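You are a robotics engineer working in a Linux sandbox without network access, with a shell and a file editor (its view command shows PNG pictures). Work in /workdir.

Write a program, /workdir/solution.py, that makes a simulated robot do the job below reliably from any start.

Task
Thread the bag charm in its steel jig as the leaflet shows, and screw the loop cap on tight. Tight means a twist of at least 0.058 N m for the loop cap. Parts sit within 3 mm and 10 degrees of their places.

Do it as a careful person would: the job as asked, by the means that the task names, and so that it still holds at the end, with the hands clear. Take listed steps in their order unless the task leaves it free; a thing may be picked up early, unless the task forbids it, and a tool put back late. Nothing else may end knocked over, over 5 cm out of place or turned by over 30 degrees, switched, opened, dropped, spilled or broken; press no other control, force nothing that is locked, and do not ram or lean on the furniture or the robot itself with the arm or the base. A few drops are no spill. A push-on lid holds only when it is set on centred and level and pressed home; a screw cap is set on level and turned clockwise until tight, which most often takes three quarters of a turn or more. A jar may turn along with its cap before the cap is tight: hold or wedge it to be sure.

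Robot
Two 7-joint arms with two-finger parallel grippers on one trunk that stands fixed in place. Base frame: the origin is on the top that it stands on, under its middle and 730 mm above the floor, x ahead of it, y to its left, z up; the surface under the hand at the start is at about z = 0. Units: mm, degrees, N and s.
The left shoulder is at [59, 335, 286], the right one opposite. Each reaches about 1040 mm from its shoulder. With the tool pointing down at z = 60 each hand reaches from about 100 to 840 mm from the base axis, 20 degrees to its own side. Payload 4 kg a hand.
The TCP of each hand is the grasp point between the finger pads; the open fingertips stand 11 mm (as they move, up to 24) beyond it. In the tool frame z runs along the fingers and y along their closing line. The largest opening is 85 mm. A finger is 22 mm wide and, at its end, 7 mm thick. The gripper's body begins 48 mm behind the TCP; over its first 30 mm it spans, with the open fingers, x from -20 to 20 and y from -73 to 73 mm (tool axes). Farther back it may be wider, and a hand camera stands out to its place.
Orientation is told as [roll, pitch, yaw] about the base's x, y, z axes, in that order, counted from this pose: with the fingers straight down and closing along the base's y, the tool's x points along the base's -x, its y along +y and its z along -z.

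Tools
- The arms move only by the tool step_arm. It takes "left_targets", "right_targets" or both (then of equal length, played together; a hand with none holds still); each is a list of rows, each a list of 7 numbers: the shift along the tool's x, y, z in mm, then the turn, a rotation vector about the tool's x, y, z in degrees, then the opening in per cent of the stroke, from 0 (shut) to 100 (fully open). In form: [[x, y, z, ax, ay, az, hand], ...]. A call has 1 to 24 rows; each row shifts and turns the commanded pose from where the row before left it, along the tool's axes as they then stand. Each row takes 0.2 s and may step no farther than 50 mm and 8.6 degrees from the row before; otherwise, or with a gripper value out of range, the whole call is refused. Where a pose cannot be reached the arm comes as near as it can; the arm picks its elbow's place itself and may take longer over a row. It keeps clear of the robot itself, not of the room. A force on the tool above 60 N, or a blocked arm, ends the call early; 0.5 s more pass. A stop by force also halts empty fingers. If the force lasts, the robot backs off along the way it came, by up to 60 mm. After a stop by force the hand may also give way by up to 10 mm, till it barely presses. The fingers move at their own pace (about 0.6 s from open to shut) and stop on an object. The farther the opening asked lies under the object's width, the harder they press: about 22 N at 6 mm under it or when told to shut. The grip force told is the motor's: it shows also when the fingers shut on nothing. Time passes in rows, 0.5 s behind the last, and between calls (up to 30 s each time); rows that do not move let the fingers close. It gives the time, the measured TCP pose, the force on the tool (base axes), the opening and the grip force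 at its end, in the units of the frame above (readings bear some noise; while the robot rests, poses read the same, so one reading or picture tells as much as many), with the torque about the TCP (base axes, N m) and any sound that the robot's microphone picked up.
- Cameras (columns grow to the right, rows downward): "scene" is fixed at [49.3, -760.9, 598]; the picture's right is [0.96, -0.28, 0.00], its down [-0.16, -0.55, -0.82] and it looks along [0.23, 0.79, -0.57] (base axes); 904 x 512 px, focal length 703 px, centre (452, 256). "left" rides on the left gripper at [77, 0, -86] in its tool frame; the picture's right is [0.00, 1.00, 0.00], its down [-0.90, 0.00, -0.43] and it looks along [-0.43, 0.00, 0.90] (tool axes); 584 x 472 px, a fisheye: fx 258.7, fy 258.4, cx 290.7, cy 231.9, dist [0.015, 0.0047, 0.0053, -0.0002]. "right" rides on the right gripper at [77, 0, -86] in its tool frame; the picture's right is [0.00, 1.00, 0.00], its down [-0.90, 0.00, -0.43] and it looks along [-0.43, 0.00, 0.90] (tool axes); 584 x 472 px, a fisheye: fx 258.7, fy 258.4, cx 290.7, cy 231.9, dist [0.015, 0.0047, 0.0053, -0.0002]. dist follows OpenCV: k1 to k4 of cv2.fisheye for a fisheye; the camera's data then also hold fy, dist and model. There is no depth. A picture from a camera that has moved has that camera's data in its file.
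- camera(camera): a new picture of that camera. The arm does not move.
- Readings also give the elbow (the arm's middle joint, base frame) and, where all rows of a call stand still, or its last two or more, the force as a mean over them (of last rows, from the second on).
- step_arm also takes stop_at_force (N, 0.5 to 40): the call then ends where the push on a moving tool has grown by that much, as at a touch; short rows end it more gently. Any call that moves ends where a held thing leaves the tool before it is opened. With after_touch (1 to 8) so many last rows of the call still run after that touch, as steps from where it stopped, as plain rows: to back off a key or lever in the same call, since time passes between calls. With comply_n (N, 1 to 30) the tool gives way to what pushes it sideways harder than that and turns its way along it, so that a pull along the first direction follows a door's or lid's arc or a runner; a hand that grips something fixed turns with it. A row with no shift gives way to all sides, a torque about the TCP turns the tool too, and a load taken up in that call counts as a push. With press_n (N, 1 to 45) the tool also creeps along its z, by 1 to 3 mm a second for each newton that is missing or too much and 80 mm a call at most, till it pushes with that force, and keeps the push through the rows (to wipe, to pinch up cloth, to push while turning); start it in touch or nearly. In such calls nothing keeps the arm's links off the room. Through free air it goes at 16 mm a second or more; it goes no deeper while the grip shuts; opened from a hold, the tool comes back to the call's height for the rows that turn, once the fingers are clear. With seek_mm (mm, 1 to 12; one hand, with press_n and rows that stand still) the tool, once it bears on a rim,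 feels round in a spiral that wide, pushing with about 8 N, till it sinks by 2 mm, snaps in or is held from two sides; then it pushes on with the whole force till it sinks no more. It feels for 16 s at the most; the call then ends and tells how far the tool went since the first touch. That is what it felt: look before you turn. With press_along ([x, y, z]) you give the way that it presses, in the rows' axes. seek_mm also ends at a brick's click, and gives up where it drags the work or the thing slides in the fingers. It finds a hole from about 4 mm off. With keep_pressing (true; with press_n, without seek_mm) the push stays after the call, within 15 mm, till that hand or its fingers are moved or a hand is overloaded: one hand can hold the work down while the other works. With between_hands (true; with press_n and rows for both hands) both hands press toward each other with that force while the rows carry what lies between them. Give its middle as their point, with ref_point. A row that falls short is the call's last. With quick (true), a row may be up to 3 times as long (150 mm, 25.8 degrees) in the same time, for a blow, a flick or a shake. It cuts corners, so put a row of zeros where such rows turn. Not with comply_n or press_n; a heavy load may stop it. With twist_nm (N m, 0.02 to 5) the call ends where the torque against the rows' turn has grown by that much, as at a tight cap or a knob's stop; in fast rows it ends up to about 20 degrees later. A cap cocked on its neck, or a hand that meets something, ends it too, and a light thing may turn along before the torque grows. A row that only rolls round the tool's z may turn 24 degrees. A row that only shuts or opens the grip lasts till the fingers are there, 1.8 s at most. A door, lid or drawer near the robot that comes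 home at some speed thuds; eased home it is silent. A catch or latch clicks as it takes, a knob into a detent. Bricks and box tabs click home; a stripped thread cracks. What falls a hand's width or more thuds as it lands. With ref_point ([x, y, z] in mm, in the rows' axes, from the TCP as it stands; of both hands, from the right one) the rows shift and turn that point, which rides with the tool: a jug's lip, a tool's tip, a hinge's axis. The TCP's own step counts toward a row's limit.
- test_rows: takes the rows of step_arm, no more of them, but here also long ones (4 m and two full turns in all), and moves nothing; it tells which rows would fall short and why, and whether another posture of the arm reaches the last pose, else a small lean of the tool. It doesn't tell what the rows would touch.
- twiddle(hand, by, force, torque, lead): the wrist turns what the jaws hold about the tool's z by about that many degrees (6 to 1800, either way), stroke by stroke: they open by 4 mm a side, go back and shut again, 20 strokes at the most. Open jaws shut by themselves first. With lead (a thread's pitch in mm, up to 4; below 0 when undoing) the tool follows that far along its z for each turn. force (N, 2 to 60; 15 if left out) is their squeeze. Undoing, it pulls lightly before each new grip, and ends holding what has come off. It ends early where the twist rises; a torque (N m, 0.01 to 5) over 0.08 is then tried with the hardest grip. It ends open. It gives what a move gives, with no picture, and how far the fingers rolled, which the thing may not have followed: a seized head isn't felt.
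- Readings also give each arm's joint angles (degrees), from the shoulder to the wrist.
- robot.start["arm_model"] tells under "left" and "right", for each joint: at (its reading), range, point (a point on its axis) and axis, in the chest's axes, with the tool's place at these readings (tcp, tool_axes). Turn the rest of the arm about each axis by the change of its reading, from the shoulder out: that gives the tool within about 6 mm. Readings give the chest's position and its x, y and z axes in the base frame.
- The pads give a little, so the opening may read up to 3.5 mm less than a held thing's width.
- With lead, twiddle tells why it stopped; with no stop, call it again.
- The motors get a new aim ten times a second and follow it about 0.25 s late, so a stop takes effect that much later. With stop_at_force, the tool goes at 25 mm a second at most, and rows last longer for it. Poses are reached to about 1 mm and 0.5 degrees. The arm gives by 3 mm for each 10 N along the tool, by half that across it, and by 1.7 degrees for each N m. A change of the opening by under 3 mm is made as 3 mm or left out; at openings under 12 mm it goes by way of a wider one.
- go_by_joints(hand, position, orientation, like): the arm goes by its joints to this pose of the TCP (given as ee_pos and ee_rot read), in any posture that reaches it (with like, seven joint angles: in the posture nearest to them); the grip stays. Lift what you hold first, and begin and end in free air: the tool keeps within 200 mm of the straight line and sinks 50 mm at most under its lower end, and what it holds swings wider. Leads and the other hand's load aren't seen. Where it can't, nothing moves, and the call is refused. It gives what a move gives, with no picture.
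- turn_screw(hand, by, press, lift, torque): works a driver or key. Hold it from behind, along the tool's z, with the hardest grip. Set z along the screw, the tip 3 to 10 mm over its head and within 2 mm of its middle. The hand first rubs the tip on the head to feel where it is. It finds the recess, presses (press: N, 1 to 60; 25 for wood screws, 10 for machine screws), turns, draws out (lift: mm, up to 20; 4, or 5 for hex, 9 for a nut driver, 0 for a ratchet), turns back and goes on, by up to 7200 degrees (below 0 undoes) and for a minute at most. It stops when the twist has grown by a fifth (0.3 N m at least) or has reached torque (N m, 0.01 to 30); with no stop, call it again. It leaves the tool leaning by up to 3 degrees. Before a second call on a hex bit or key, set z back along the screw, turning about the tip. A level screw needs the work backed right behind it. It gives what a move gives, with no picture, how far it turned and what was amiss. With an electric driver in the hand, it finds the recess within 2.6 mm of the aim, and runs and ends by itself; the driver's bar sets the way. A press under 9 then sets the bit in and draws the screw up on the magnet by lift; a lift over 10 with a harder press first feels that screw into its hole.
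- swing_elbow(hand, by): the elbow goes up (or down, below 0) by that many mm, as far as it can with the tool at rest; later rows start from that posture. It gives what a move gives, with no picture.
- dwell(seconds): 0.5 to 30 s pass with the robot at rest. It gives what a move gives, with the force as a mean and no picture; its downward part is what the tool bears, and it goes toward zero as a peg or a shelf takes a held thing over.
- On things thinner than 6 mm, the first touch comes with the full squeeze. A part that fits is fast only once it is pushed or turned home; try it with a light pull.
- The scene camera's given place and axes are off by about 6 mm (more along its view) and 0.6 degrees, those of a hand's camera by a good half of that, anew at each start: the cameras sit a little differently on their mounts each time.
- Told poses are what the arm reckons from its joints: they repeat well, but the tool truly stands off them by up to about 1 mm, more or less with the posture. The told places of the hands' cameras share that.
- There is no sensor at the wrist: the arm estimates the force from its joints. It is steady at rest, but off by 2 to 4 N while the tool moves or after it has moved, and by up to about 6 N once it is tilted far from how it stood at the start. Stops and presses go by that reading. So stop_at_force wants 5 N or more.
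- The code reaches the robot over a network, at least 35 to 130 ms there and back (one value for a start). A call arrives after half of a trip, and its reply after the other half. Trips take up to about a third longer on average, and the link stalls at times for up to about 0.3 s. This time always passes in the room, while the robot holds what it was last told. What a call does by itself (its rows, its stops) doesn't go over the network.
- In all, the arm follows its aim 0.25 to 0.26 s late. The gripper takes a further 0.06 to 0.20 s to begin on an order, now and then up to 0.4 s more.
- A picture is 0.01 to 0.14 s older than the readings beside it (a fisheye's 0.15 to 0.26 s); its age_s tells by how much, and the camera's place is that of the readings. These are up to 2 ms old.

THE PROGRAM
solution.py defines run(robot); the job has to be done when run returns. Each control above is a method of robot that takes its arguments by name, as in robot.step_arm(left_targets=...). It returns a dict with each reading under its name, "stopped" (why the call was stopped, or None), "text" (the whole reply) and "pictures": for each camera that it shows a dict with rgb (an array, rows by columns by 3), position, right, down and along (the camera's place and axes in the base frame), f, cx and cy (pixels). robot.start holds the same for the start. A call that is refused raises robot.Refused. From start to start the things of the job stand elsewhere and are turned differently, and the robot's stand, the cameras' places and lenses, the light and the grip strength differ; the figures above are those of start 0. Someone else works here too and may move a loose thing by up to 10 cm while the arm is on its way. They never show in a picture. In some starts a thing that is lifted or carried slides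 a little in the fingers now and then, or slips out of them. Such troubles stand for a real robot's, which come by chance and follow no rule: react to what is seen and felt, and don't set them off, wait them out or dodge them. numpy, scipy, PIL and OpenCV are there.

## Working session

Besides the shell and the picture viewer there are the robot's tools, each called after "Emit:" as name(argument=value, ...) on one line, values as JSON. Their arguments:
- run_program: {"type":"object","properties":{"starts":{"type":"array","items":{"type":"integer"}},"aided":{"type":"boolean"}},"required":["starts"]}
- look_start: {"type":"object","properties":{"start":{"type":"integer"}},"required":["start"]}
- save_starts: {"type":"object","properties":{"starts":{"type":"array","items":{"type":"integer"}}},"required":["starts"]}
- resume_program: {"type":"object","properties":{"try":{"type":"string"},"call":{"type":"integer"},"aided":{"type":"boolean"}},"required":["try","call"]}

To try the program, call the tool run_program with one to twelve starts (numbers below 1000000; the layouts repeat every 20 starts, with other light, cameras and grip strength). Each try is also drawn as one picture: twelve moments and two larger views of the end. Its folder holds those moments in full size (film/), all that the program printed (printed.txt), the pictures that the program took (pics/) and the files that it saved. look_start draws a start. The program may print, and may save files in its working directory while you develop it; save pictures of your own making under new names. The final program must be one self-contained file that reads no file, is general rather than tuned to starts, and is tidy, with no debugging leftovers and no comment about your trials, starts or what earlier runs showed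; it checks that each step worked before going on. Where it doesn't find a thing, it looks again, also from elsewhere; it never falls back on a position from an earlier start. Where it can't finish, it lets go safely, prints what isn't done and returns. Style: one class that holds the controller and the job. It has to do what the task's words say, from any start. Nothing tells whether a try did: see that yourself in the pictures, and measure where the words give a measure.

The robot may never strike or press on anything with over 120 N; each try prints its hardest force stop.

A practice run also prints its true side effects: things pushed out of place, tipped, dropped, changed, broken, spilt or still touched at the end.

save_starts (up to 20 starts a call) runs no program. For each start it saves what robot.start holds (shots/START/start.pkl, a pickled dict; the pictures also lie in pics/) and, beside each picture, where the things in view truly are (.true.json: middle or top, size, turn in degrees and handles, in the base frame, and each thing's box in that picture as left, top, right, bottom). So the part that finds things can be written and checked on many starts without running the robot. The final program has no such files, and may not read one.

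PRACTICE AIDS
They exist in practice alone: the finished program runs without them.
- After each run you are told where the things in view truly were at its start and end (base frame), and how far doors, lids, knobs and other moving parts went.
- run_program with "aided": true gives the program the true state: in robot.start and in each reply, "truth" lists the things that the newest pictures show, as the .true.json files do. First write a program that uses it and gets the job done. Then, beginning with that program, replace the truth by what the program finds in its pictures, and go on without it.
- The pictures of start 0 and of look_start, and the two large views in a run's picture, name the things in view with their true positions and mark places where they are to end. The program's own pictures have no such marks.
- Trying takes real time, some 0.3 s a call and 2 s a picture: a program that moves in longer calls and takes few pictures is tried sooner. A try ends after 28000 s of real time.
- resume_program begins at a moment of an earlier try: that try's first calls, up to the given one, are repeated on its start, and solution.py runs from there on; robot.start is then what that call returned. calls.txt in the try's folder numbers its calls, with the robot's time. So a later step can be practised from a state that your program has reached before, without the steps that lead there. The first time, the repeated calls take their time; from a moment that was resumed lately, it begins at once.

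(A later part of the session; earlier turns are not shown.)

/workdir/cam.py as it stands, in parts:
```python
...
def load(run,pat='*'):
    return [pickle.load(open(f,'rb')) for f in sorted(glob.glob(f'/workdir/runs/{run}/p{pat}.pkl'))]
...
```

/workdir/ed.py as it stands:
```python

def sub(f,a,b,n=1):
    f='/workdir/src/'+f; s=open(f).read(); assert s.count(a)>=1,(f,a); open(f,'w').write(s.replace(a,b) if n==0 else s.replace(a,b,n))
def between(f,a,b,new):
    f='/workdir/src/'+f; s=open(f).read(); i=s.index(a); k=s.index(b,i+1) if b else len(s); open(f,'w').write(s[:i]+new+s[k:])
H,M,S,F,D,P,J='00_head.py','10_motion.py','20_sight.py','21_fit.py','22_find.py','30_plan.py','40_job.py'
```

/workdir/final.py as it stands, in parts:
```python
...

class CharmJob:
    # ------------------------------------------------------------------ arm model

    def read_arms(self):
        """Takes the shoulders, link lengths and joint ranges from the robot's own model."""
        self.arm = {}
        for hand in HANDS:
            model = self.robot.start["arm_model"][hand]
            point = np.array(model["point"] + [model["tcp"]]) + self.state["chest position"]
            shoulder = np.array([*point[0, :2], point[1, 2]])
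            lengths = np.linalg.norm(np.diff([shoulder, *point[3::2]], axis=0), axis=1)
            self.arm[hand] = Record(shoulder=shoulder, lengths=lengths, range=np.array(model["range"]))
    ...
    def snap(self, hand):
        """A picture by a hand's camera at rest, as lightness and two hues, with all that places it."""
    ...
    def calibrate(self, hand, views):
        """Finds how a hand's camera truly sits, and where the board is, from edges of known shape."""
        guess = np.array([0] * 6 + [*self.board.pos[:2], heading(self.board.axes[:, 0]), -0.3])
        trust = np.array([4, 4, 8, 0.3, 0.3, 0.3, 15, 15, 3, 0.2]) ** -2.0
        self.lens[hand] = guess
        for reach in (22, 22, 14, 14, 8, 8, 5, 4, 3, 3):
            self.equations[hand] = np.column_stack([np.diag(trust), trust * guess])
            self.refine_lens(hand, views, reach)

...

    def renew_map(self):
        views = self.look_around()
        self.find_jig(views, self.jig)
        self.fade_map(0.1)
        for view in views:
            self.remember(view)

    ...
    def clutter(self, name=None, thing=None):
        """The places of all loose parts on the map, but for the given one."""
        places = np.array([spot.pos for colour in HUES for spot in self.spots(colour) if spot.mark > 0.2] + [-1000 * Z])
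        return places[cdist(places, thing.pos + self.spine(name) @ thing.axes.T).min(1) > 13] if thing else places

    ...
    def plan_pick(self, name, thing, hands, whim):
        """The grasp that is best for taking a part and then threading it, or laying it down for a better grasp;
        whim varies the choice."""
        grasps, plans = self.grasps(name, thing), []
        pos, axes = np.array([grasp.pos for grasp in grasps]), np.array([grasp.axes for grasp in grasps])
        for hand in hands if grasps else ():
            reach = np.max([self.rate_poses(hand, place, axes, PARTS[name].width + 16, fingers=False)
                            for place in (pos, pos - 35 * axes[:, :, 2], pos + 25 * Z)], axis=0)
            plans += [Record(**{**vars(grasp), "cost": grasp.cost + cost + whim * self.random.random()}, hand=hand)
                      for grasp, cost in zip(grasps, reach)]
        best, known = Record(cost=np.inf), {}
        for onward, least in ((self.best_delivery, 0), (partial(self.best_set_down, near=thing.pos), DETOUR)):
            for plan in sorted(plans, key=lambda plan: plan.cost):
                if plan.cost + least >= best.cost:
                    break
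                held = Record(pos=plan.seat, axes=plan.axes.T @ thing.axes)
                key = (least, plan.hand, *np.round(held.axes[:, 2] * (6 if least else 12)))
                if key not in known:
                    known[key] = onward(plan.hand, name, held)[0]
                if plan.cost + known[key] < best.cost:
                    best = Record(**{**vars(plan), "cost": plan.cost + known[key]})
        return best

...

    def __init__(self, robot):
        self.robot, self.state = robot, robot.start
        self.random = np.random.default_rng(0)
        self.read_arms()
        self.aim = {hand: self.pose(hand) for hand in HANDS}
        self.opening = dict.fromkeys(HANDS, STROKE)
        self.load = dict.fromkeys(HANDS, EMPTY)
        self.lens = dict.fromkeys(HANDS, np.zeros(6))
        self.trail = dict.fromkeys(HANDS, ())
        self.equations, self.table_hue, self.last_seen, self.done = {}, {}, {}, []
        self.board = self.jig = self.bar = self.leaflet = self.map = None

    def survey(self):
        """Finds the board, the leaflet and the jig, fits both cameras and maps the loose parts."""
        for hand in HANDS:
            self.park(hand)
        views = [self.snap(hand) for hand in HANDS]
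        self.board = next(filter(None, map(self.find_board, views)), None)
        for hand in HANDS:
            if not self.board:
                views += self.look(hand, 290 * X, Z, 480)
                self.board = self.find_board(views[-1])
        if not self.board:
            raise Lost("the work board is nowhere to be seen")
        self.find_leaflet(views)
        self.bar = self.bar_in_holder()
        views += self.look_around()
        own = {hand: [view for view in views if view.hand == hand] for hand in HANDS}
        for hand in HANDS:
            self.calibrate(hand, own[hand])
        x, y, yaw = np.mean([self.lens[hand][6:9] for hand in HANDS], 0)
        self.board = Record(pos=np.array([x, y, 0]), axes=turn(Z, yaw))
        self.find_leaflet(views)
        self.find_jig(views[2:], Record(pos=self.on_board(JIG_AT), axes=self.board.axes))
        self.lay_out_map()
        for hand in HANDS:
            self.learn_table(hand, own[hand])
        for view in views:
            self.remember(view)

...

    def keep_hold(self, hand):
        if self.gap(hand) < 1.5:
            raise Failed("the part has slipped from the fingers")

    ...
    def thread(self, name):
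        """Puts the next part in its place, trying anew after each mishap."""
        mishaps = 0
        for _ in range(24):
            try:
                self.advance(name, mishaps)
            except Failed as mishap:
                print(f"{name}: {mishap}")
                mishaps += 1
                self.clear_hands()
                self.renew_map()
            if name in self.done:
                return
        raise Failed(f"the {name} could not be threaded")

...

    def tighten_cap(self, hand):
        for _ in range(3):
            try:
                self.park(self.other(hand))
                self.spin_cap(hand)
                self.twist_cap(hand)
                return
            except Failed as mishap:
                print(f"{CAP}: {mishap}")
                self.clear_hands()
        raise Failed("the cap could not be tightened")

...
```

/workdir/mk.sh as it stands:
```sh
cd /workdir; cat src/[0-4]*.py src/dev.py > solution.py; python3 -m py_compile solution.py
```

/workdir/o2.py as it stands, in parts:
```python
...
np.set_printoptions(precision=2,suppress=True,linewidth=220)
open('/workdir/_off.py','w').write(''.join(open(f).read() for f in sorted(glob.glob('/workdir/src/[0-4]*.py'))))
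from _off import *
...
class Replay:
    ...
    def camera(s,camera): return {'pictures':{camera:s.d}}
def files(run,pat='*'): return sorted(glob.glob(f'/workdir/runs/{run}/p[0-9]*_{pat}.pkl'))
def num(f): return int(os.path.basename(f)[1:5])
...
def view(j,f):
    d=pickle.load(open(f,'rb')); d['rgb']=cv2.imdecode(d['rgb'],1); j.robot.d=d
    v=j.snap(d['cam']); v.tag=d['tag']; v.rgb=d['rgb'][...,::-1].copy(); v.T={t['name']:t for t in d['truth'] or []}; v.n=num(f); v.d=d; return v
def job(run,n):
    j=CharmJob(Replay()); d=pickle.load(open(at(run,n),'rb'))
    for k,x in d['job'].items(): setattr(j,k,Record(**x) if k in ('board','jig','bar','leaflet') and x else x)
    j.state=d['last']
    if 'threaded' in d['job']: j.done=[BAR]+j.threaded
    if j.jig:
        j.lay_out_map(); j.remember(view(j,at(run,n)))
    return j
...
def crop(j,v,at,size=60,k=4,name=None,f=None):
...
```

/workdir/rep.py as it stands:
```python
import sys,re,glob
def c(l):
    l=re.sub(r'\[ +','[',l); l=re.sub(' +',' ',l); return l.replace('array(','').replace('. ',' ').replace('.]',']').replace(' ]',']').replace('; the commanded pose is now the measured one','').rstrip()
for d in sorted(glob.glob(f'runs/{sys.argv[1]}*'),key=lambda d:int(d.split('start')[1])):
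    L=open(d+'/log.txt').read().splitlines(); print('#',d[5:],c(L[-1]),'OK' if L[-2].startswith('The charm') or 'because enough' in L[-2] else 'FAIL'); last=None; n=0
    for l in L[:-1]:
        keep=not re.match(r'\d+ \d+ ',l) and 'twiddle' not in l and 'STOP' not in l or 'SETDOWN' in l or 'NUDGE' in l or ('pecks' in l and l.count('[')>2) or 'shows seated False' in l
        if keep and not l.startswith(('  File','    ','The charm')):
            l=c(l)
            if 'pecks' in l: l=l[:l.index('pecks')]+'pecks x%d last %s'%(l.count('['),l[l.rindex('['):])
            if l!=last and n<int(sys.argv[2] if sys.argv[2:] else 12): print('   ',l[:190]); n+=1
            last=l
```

Emit:
run_program(starts=[114,107,108,111], aided=false)

```text
start 114: the program crashed; ended at 0 s after 0 calls; force stops 0; side effects: none; picture: runs/040_start114/film.png
truly, at the start (base frame, mm): charm bar middle [278.0, 166.0, 72.0], turned -90.0 degrees; wooden bead middle [297.0, -93.0, 17.0], turned 140.0 degrees; aluminium cube middle [52.0, 112.0, 7.0], turned 73.0 degrees; copper cube middle [315.0, 53.0, 16.0], turned -158.0 degrees; brass cube middle [311.0, 155.0, 16.0], turned 136.0 degrees; pink bead middle [103.0, -9.0, 14.0], turned -109.0 degrees; teal bead middle [218.0, -55.0, 17.0], turned -130.0 degrees; loop cap middle [337.0, 215.0, 7.0], turned 10.0 degrees; leaflet middle [466.0, 88.0, 133.0], turned -91.0 degrees; black work board middle [206.0, 41.0, 12.0], turned -90.0 degrees; beading jig middle [186.0, 41.0, 23.0], turned -90.0 degrees; white bead middle [206.0, -114.0, 14.0], turned -90.0 degrees; purple bead middle [144.0, -54.0, 17.0], turned -90.0 degrees
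truly, at the end (base frame, mm): charm bar middle [278.0, 166.0, 72.0], turned -90.0 degrees; wooden bead middle [297.0, -93.0, 17.0], turned 140.0 degrees; aluminium cube middle [52.0, 112.0, 7.0], turned 73.0 degrees; copper cube middle [315.0, 53.0, 16.0], turned -158.0 degrees; brass cube middle [311.0, 155.0, 16.0], turned 136.0 degrees; pink bead middle [103.0, -9.0, 14.0], turned -109.0 degrees; teal bead middle [218.0, -55.0, 17.0], turned -130.0 degrees; loop cap middle [337.0, 215.0, 7.0], turned 10.0 degrees; leaflet middle [466.0, 88.0, 133.0], turned -91.0 degrees; black work board middle [206.0, 41.0, 12.0], turned -90.0 degrees; beading jig middle [186.0, 41.0, 23.0], turned -90.0 degrees; white bead middle [206.0, -114.0, 14.0], turned -90.0 degrees; purple bead middle [144.0, -54.0, 17.0], turned -90.0 degrees
Traceback (most recent call last):
  File "solution.py", line 1544, in run
    CharmJob(robot).work()
    ~~~~~~~~^^^^^^^
TypeError: CharmJob() takes no arguments

start 107: the program crashed; ended at 0 s after 0 calls; force stops 0; side effects: none; picture: runs/040_start107/film.png
truly, at the start (base frame, mm): charm bar middle [278.0, 166.0, 72.0], turned -90.0 degrees; wooden bead middle [311.0, -201.0, 8.0], turned 72.0 degrees; aluminium cube middle [81.0, 77.0, 7.0], turned -117.0 degrees; copper cube middle [103.0, -91.0, 16.0], turned 70.0 degrees; brass cube middle [119.0, 42.0, 16.0], turned -58.0 degrees; pink bead middle [132.0, 260.0, 5.0], turned 98.0 degrees; teal bead middle [284.0, -106.0, 17.0], turned -141.0 degrees; loop cap middle [274.0, 74.0, 16.0], turned -1.0 degrees; leaflet middle [451.0, 75.0, 133.0], turned -85.0 degrees; white bead middle [206.0, -114.0, 14.0], turned -90.0 degrees; black work board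 middle [206.0, 41.0, 12.0], turned -90.0 degrees; beading jig middle [186.0, 41.0, 23.0], turned -90.0 degrees; purple bead middle [144.0, -54.0, 17.0], turned -90.0 degrees
truly, at the end (base frame, mm): charm bar middle [278.0, 166.0, 72.0], turned -90.0 degrees; wooden bead middle [311.0, -201.0, 8.0], turned 72.0 degrees; aluminium cube middle [81.0, 77.0, 7.0], turned -117.0 degrees; copper cube middle [103.0, -91.0, 16.0], turned 70.0 degrees; brass cube middle [119.0, 42.0, 16.0], turned -58.0 degrees; pink bead middle [132.0, 260.0, 5.0], turned 98.0 degrees; teal bead middle [284.0, -106.0, 17.0], turned -141.0 degrees; loop cap middle [274.0, 74.0, 16.0], turned -1.0 degrees; leaflet middle [451.0, 75.0, 133.0], turned -85.0 degrees; white bead middle [206.0, -114.0, 14.0], turned -90.0 degrees; black work board middle [206.0, 41.0, 12.0], turned -90.0 degrees; beading jig middle [186.0, 41.0, 23.0], turned -90.0 degrees; purple bead middle [144.0, -54.0, 17.0], turned -90.0 degrees
Traceback (most recent call last):
  File "solution.py", line 1544, in run
    CharmJob(robot).work()
    ~~~~~~~~^^^^^^^
TypeError: CharmJob() takes no arguments

start 108: the program crashed; ended at 0 s after 0 calls; force stops 0; side effects: none; picture: runs/040_start108/film.png
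truly, at the start (base frame, mm): charm bar middle [278.0, 166.0, 72.0], turned -90.0 degrees; wooden bead middle [101.0, 51.0, 17.0], turned -49.0 degrees; aluminium cube middle [145.0, 246.0, 7.0], turned 135.0 degrees; copper cube middle [34.0, 92.0, 7.0], turned -156.0 degrees; brass cube middle [161.0, -215.0, 7.0], turned 44.0 degrees; pink bead middle [196.0, 257.0, 5.0], turned -108.0 degrees; teal bead middle [125.0, 159.0, 17.0], turned 103.0 degrees; loop cap middle [64.0, -173.0, 7.0], turned -19.0 degrees; leaflet middle [453.0, 49.0, 133.0], turned -83.0 degrees; black work board middle [206.0, 41.0, 12.0], turned -90.0 degrees; beading jig middle [186.0, 41.0, 23.0], turned -90.0 degrees; white bead middle [206.0, -114.0, 14.0], turned -90.0 degrees; purple bead middle [144.0, -54.0, 17.0], turned -90.0 degrees
truly, at the end (base frame, mm): charm bar middle [278.0, 166.0, 72.0], turned -90.0 degrees; wooden bead middle [101.0, 51.0, 17.0], turned -49.0 degrees; aluminium cube middle [145.0, 246.0, 7.0], turned 135.0 degrees; copper cube middle [34.0, 92.0, 7.0], turned -156.0 degrees; brass cube middle [161.0, -215.0, 7.0], turned 44.0 degrees; pink bead middle [196.0, 257.0, 5.0], turned -108.0 degrees; teal bead middle [125.0, 159.0, 17.0], turned 103.0 degrees; loop cap middle [64.0, -173.0, 7.0], turned -19.0 degrees; leaflet middle [453.0, 49.0, 133.0], turned -83.0 degrees; black work board middle [206.0, 41.0, 12.0], turned -90.0 degrees; beading jig middle [186.0, 41.0, 23.0], turned -90.0 degrees; white bead middle [206.0, -114.0, 14.0], turned -90.0 degrees; purple bead middle [144.0, -54.0, 17.0], turned -90.0 degrees
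Traceback (most recent call last):
  File "solution.py", line 1544, in run
    CharmJob(robot).work()
    ~~~~~~~~^^^^^^^
TypeError: CharmJob() takes no arguments

start 111: the program crashed; ended at 0 s after 0 calls; force stops 0; side effects: none; picture: runs/040_start111/film.png
truly, at the start (base frame, mm): charm bar middle [378.0, 166.0, 72.0], turned -90.0 degrees; wooden bead middle [365.0, -79.0, 17.0], turned -83.0 degrees; aluminium cube middle [112.0, 171.0, 7.0], turned -143.0 degrees; copper cube middle [275.0, 210.0, 16.0], turned -94.0 degrees; brass cube middle [360.0, 79.0, 16.0], turned 172.0 degrees; pink bead middle [387.0, 33.0, 14.0], turned -140.0 degrees; teal bead middle [362.0, -35.0, 17.0], turned 57.0 degrees; loop cap middle [174.0, 146.0, 7.0], turned -117.0 degrees; leaflet middle [549.0, 33.0, 133.0], turned -85.0 degrees; white bead middle [306.0, -114.0, 14.0], turned -90.0 degrees; purple bead middle [244.0, -54.0, 17.0], turned -90.0 degrees; beading jig middle [286.0, 41.0, 23.0], turned -90.0 degrees; black work board middle [306.0, 41.0, 12.0], turned -90.0 degrees
truly, at the end (base frame, mm): charm bar middle [378.0, 166.0, 72.0], turned -90.0 degrees; wooden bead middle [365.0, -79.0, 17.0], turned -83.0 degrees; aluminium cube middle [112.0, 171.0, 7.0], turned -143.0 degrees; copper cube middle [275.0, 210.0, 16.0], turned -94.0 degrees; brass cube middle [360.0, 79.0, 16.0], turned 172.0 degrees; pink bead middle [387.0, 33.0, 14.0], turned -140.0 degrees; teal bead middle [362.0, -35.0, 17.0], turned 57.0 degrees; loop cap middle [174.0, 146.0, 7.0], turned -117.0 degrees; leaflet middle [549.0, 33.0, 133.0], turned -85.0 degrees; white bead middle [306.0, -114.0, 14.0], turned -90.0 degrees; purple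 bead middle [244.0, -54.0, 17.0], turned -90.0 degrees; beading jig middle [286.0, 41.0, 23.0], turned -90.0 degrees; black work board middle [306.0, 41.0, 12.0], turned -90.0 degrees
Traceback (most recent call last):
  File "solution.py", line 1544, in run
    CharmJob(robot).work()
    ~~~~~~~~^^^^^^^
TypeError: CharmJob() takes no arguments
```

```bash
cd /workdir; cat > e1.py <<'E'
from ed import *
s=open('/workdir/final.py').read(); init=s[s.index('    def __init__'):s.index('    def survey')]
sub(H,'class CharmJob:\n','''class CharmJob:
    """Finds each part with the hand cameras, threads it by sight and touch, and tightens the cap."""

'''+init)
def doc(f,head,text):
    s=open('/workdir/src/'+f).read(); i=s.index('    def '+head+'('); k=s.index('\n',i)+1
    open('/workdir/src/'+f,'w').write(s[:k]+'        """'+text+'"""\n'+s[k:])
doc(M,'play','Plays rows of shifts and turns with the opening that was last asked for.')
doc(S,'refine_lens',"Adds more pictures to the fit of a hand's camera.")
doc(F,'tube','The outline of a round rod through the points.')
doc(F,'box','The edges of an upright block.')
doc(D,'renew_map','Looks over the whole work area again, as things may have moved.')
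doc(J,'fit_bar','How the standing bar leans.')
doc(J,'keep_hold','Checks that there is still something between the fingers.')
doc(J,'nudge','Pushes a part along with shut fingertips.')
doc(J,'set_down','Lays a held part on a free place.')
doc(J,'clear_hands','Takes the hands off whatever they hold or touch.')
doc(J,'tighten_cap','Screws the cap down and twists it tight, trying anew after a mishap.')
E
python3 e1.py && cat src/[0-5]*.py > solution.py && python3 -m py_compile solution.py && diff final.py solution.py | grep -v '"""' | grep '^[<>]' | head -40; sed -n '/^class CharmJob/,/def read_arms/p' solution.py
cat > smoke.py <<'E'
"""Replays a saved survey through the current code, and checks names."""
from o2 import *
import ast,builtins,_off
src=open('solution.py').read(); t=ast.parse(src)
defs={n.name for n in ast.walk(t) if isinstance(n,ast.FunctionDef)}
sets={n.attr for n in ast.walk(t) if isinstance(n,ast.Attribute) and isinstance(n.ctx,ast.Store)}
print('unknown attrs',{n.attr for n in ast.walk(t) if isinstance(n,ast.Attribute) and isinstance(n.value,ast.Name) and n.value.id=='self'}-defs-sets)
stored={n.id for n in ast.walk(t) if isinstance(n,ast.Name) and isinstance(n.ctx,ast.Store)}|{n.arg for n in ast.walk(t) if isinstance(n,ast.arg)}|defs|set(dir(builtins))|set(dir(_off))|{n.name for n in ast.walk(t) if isinstance(n,ast.ExceptHandler)}
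print('unknown names',{n.id for n in ast.walk(t) if isinstance(n,ast.Name)}-stored)
run='036_start54'; fs=iter(files(run)); j=CharmJob(Replay()); snap=j.snap
def nxt(hand):
    d=pickle.load(open(next(fs),'rb')); d['rgb']=cv2.imdecode(d['rgb'],1); j.robot.d=d; return snap(hand)
j.snap=nxt; j.park=lambda h:None; j.look=lambda h,*a:[nxt(h)]
j.survey(); print('survey',j.board.pos,j.jig.pos,j.leaflet.pos,len(j.clutter()))
E
python3 smoke.py
```

```text
> 
>     def __init__(self, robot):
>         self.robot, self.state = robot, robot.start
>         self.random = np.random.default_rng(0)
>         self.read_arms()
>         self.aim = {hand: self.pose(hand) for hand in HANDS}
>         self.opening = dict.fromkeys(HANDS, STROKE)
>         self.load = dict.fromkeys(HANDS, EMPTY)
>         self.lens = dict.fromkeys(HANDS, np.zeros(6))
>         self.trail = dict.fromkeys(HANDS, ())
>         self.equations, self.table_hue, self.last_seen, self.done = {}, {}, {}, []
>         self.board = self.jig = self.bar = self.leaflet = self.map = None
> 
<     def __init__(self, robot):
<         self.robot, self.state = robot, robot.start
<         self.random = np.random.default_rng(0)
<         self.read_arms()
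<         self.aim = {hand: self.pose(hand) for hand in HANDS}
<         self.opening = dict.fromkeys(HANDS, STROKE)
<         self.load = dict.fromkeys(HANDS, EMPTY)
<         self.lens = dict.fromkeys(HANDS, np.zeros(6))
<         self.trail = dict.fromkeys(HANDS, ())
<         self.equations, self.table_hue, self.last_seen, self.done = {}, {}, {}, []
<         self.board = self.jig = self.bar = self.leaflet = self.map = None
< 
class CharmJob:
    """Finds each part with the hand cameras, threads it by sight and touch, and tightens the cap."""

    def __init__(self, robot):
        self.robot, self.state = robot, robot.start
        self.random = np.random.default_rng(0)
        self.read_arms()
        self.aim = {hand: self.pose(hand) for hand in HANDS}
        self.opening = dict.fromkeys(HANDS, STROKE)
        self.load = dict.fromkeys(HANDS, EMPTY)
        self.lens = dict.fromkeys(HANDS, np.zeros(6))
        self.trail = dict.fromkeys(HANDS, ())
        self.equations, self.table_hue, self.last_seen, self.done = {}, {}, {}, []
        self.board = self.jig = self.bar = self.leaflet = self.map = None

    # ------------------------------------------------------------------ arm model

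    def read_arms(self):
unknown attrs set()
unknown names set()
survey [205.8   41.87   0.  ] [185.87  41.98   0.  ] [365.11  91.05   0.  ] 10
```

Emit:
run_program(starts=[134,127,128,131], aided=false)

```text
start 134: the program ran to its end; ended at 1072 s after 457 calls; force stops 0; side effects: none; picture: runs/041_start134/film.png
truly, at the start (base frame, mm): charm bar middle [278.0, 166.0, 72.0], turned -90.0 degrees; wooden bead middle [297.0, -93.0, 17.0], turned 140.0 degrees; aluminium cube middle [52.0, 112.0, 7.0], turned 73.0 degrees; copper cube middle [315.0, 53.0, 16.0], turned -158.0 degrees; brass cube middle [311.0, 155.0, 16.0], turned 136.0 degrees; pink bead middle [103.0, -9.0, 14.0], turned -109.0 degrees; teal bead middle [218.0, -55.0, 17.0], turned -130.0 degrees; loop cap middle [337.0, 215.0, 7.0], turned 10.0 degrees; leaflet middle [466.0, 88.0, 133.0], turned -91.0 degrees; beading jig middle [186.0, 41.0, 23.0], turned -90.0 degrees; black work board middle [206.0, 41.0, 12.0], turned -90.0 degrees; white bead middle [206.0, -114.0, 14.0], turned -90.0 degrees; purple bead middle [144.0, -54.0, 17.0], turned -90.0 degrees
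truly, at the end (base frame, mm): charm bar middle [186.0, 41.0, 84.0], turned -90.0 degrees; wooden bead middle [186.0, 41.0, 65.0], turned 137.0 degrees; aluminium cube middle [185.0, 42.0, 80.0], turned 180.0 degrees; copper cube middle [186.0, 41.0, 94.0], turned 90.0 degrees; brass cube middle [186.0, 41.0, 108.0], turned 89.0 degrees; pink bead middle [186.0, 42.0, 120.0], turned -176.0 degrees; teal bead middle [186.0, 42.0, 132.0], turned -159.0 degrees; loop cap middle [186.0, 41.0, 153.0], turned -88.0 degrees
The charm is threaded and its cap is tight.

start 127: the program ran to its end; ended at 1383 s after 569 calls; force stops 0; side effects: none; picture: runs/041_start127/film.png
truly, at the start (base frame, mm): charm bar middle [278.0, 166.0, 72.0], turned -90.0 degrees; wooden bead middle [311.0, -201.0, 8.0], turned 72.0 degrees; aluminium cube middle [81.0, 77.0, 7.0], turned -117.0 degrees; copper cube middle [103.0, -91.0, 16.0], turned 70.0 degrees; brass cube middle [119.0, 42.0, 16.0], turned -58.0 degrees; pink bead middle [132.0, 260.0, 5.0], turned 98.0 degrees; teal bead middle [284.0, -106.0, 17.0], turned -141.0 degrees; loop cap middle [274.0, 74.0, 16.0], turned -1.0 degrees; leaflet middle [451.0, 76.0, 133.0], turned -85.0 degrees; white bead middle [206.0, -114.0, 14.0], turned -90.0 degrees; black work board middle [206.0, 41.0, 12.0], turned -90.0 degrees; beading jig middle [186.0, 41.0, 23.0], turned -90.0 degrees; purple bead middle [144.0, -54.0, 17.0], turned -90.0 degrees
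truly, at the end (base frame, mm): charm bar middle [187.0, 41.0, 84.0], turned -90.0 degrees; wooden bead middle [187.0, 41.0, 65.0], turned 112.0 degrees; aluminium cube middle [187.0, 42.0, 80.0], turned 88.0 degrees; copper cube middle [187.0, 42.0, 94.0], turned 0.0 degrees; brass cube middle [187.0, 42.0, 108.0], turned -180.0 degrees; pink bead middle [187.0, 42.0, 120.0], turned -179.0 degrees; teal bead middle [187.0, 42.0, 132.0], turned -48.0 degrees; loop cap middle [187.0, 41.0, 153.0], turned 93.0 degrees
aluminium cube: the part has slipped from the fingers
The charm is threaded and its cap is tight.

start 128: the program ran to its end; ended at 1251 s after 529 calls; force stops 0; side effects: none; picture: runs/041_start128/film.png
truly, at the start (base frame, mm): charm bar middle [278.0, 166.0, 72.0], turned -90.0 degrees; wooden bead middle [101.0, 51.0, 17.0], turned -49.0 degrees; aluminium cube middle [145.0, 246.0, 7.0], turned 135.0 degrees; copper cube middle [34.0, 92.0, 7.0], turned -156.0 degrees; brass cube middle [161.0, -215.0, 7.0], turned 44.0 degrees; pink bead middle [196.0, 257.0, 5.0], turned -108.0 degrees; teal bead middle [125.0, 159.0, 17.0], turned 103.0 degrees; loop cap middle [64.0, -173.0, 7.0], turned -19.0 degrees; leaflet middle [453.0, 49.0, 133.0], turned -83.0 degrees; black work board middle [206.0, 41.0, 12.0], turned -90.0 degrees; beading jig middle [186.0, 41.0, 23.0], turned -90.0 degrees; white bead middle [206.0, -114.0, 14.0], turned -90.0 degrees; purple bead middle [144.0, -54.0, 17.0], turned -90.0 degrees
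truly, at the end (base frame, mm): charm bar middle [185.0, 41.0, 84.0], turned -90.0 degrees; wooden bead middle [186.0, 41.0, 65.0], turned -43.0 degrees; aluminium cube middle [186.0, 41.0, 80.0], turned -180.0 degrees; copper cube middle [185.0, 41.0, 94.0], turned 176.0 degrees; brass cube middle [185.0, 41.0, 108.0], turned -2.0 degrees; pink bead middle [185.0, 41.0, 120.0], turned -109.0 degrees; teal bead middle [185.0, 41.0, 132.0], turned -91.0 degrees; loop cap middle [185.0, 41.0, 153.0], turned -88.0 degrees
The charm is threaded and its cap is tight.

start 131: the program ran to its end; ended at 1248 s after 501 calls; force stops 0; side effects: none; picture: runs/041_start131/film.png
truly, at the start (base frame, mm): charm bar middle [378.0, 166.0, 72.0], turned -90.0 degrees; wooden bead middle [365.0, -79.0, 17.0], turned -83.0 degrees; aluminium cube middle [112.0, 171.0, 7.0], turned -143.0 degrees; copper cube middle [275.0, 210.0, 16.0], turned -94.0 degrees; brass cube middle [360.0, 79.0, 16.0], turned 172.0 degrees; pink bead middle [387.0, 33.0, 14.0], turned -140.0 degrees; teal bead middle [362.0, -35.0, 17.0], turned 57.0 degrees; loop cap middle [174.0, 146.0, 7.0], turned -117.0 degrees; leaflet middle [549.0, 33.0, 133.0], turned -85.0 degrees; white bead middle [306.0, -114.0, 14.0], turned -90.0 degrees; beading jig middle [286.0, 41.0, 23.0], turned -90.0 degrees; black work board middle [306.0, 41.0, 12.0], turned -90.0 degrees; purple bead middle [244.0, -54.0, 17.0], turned -90.0 degrees
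truly, at the end (base frame, mm): charm bar middle [286.0, 41.0, 84.0], turned -92.0 degrees; wooden bead middle [286.0, 41.0, 65.0], turned 49.0 degrees; aluminium cube middle [286.0, 41.0, 80.0], turned 87.0 degrees; copper cube middle [286.0, 40.0, 94.0], turned 87.0 degrees; brass cube middle [286.0, 40.0, 108.0], turned 91.0 degrees; pink bead middle [286.0, 41.0, 120.0], turned -137.0 degrees; teal bead middle [286.0, 41.0, 132.0], turned -174.0 degrees; loop cap middle [286.0, 41.0, 153.0], turned -87.0 degrees
copper cube: the part has slipped from the fingers
The charm is threaded and its cap is tight.
```

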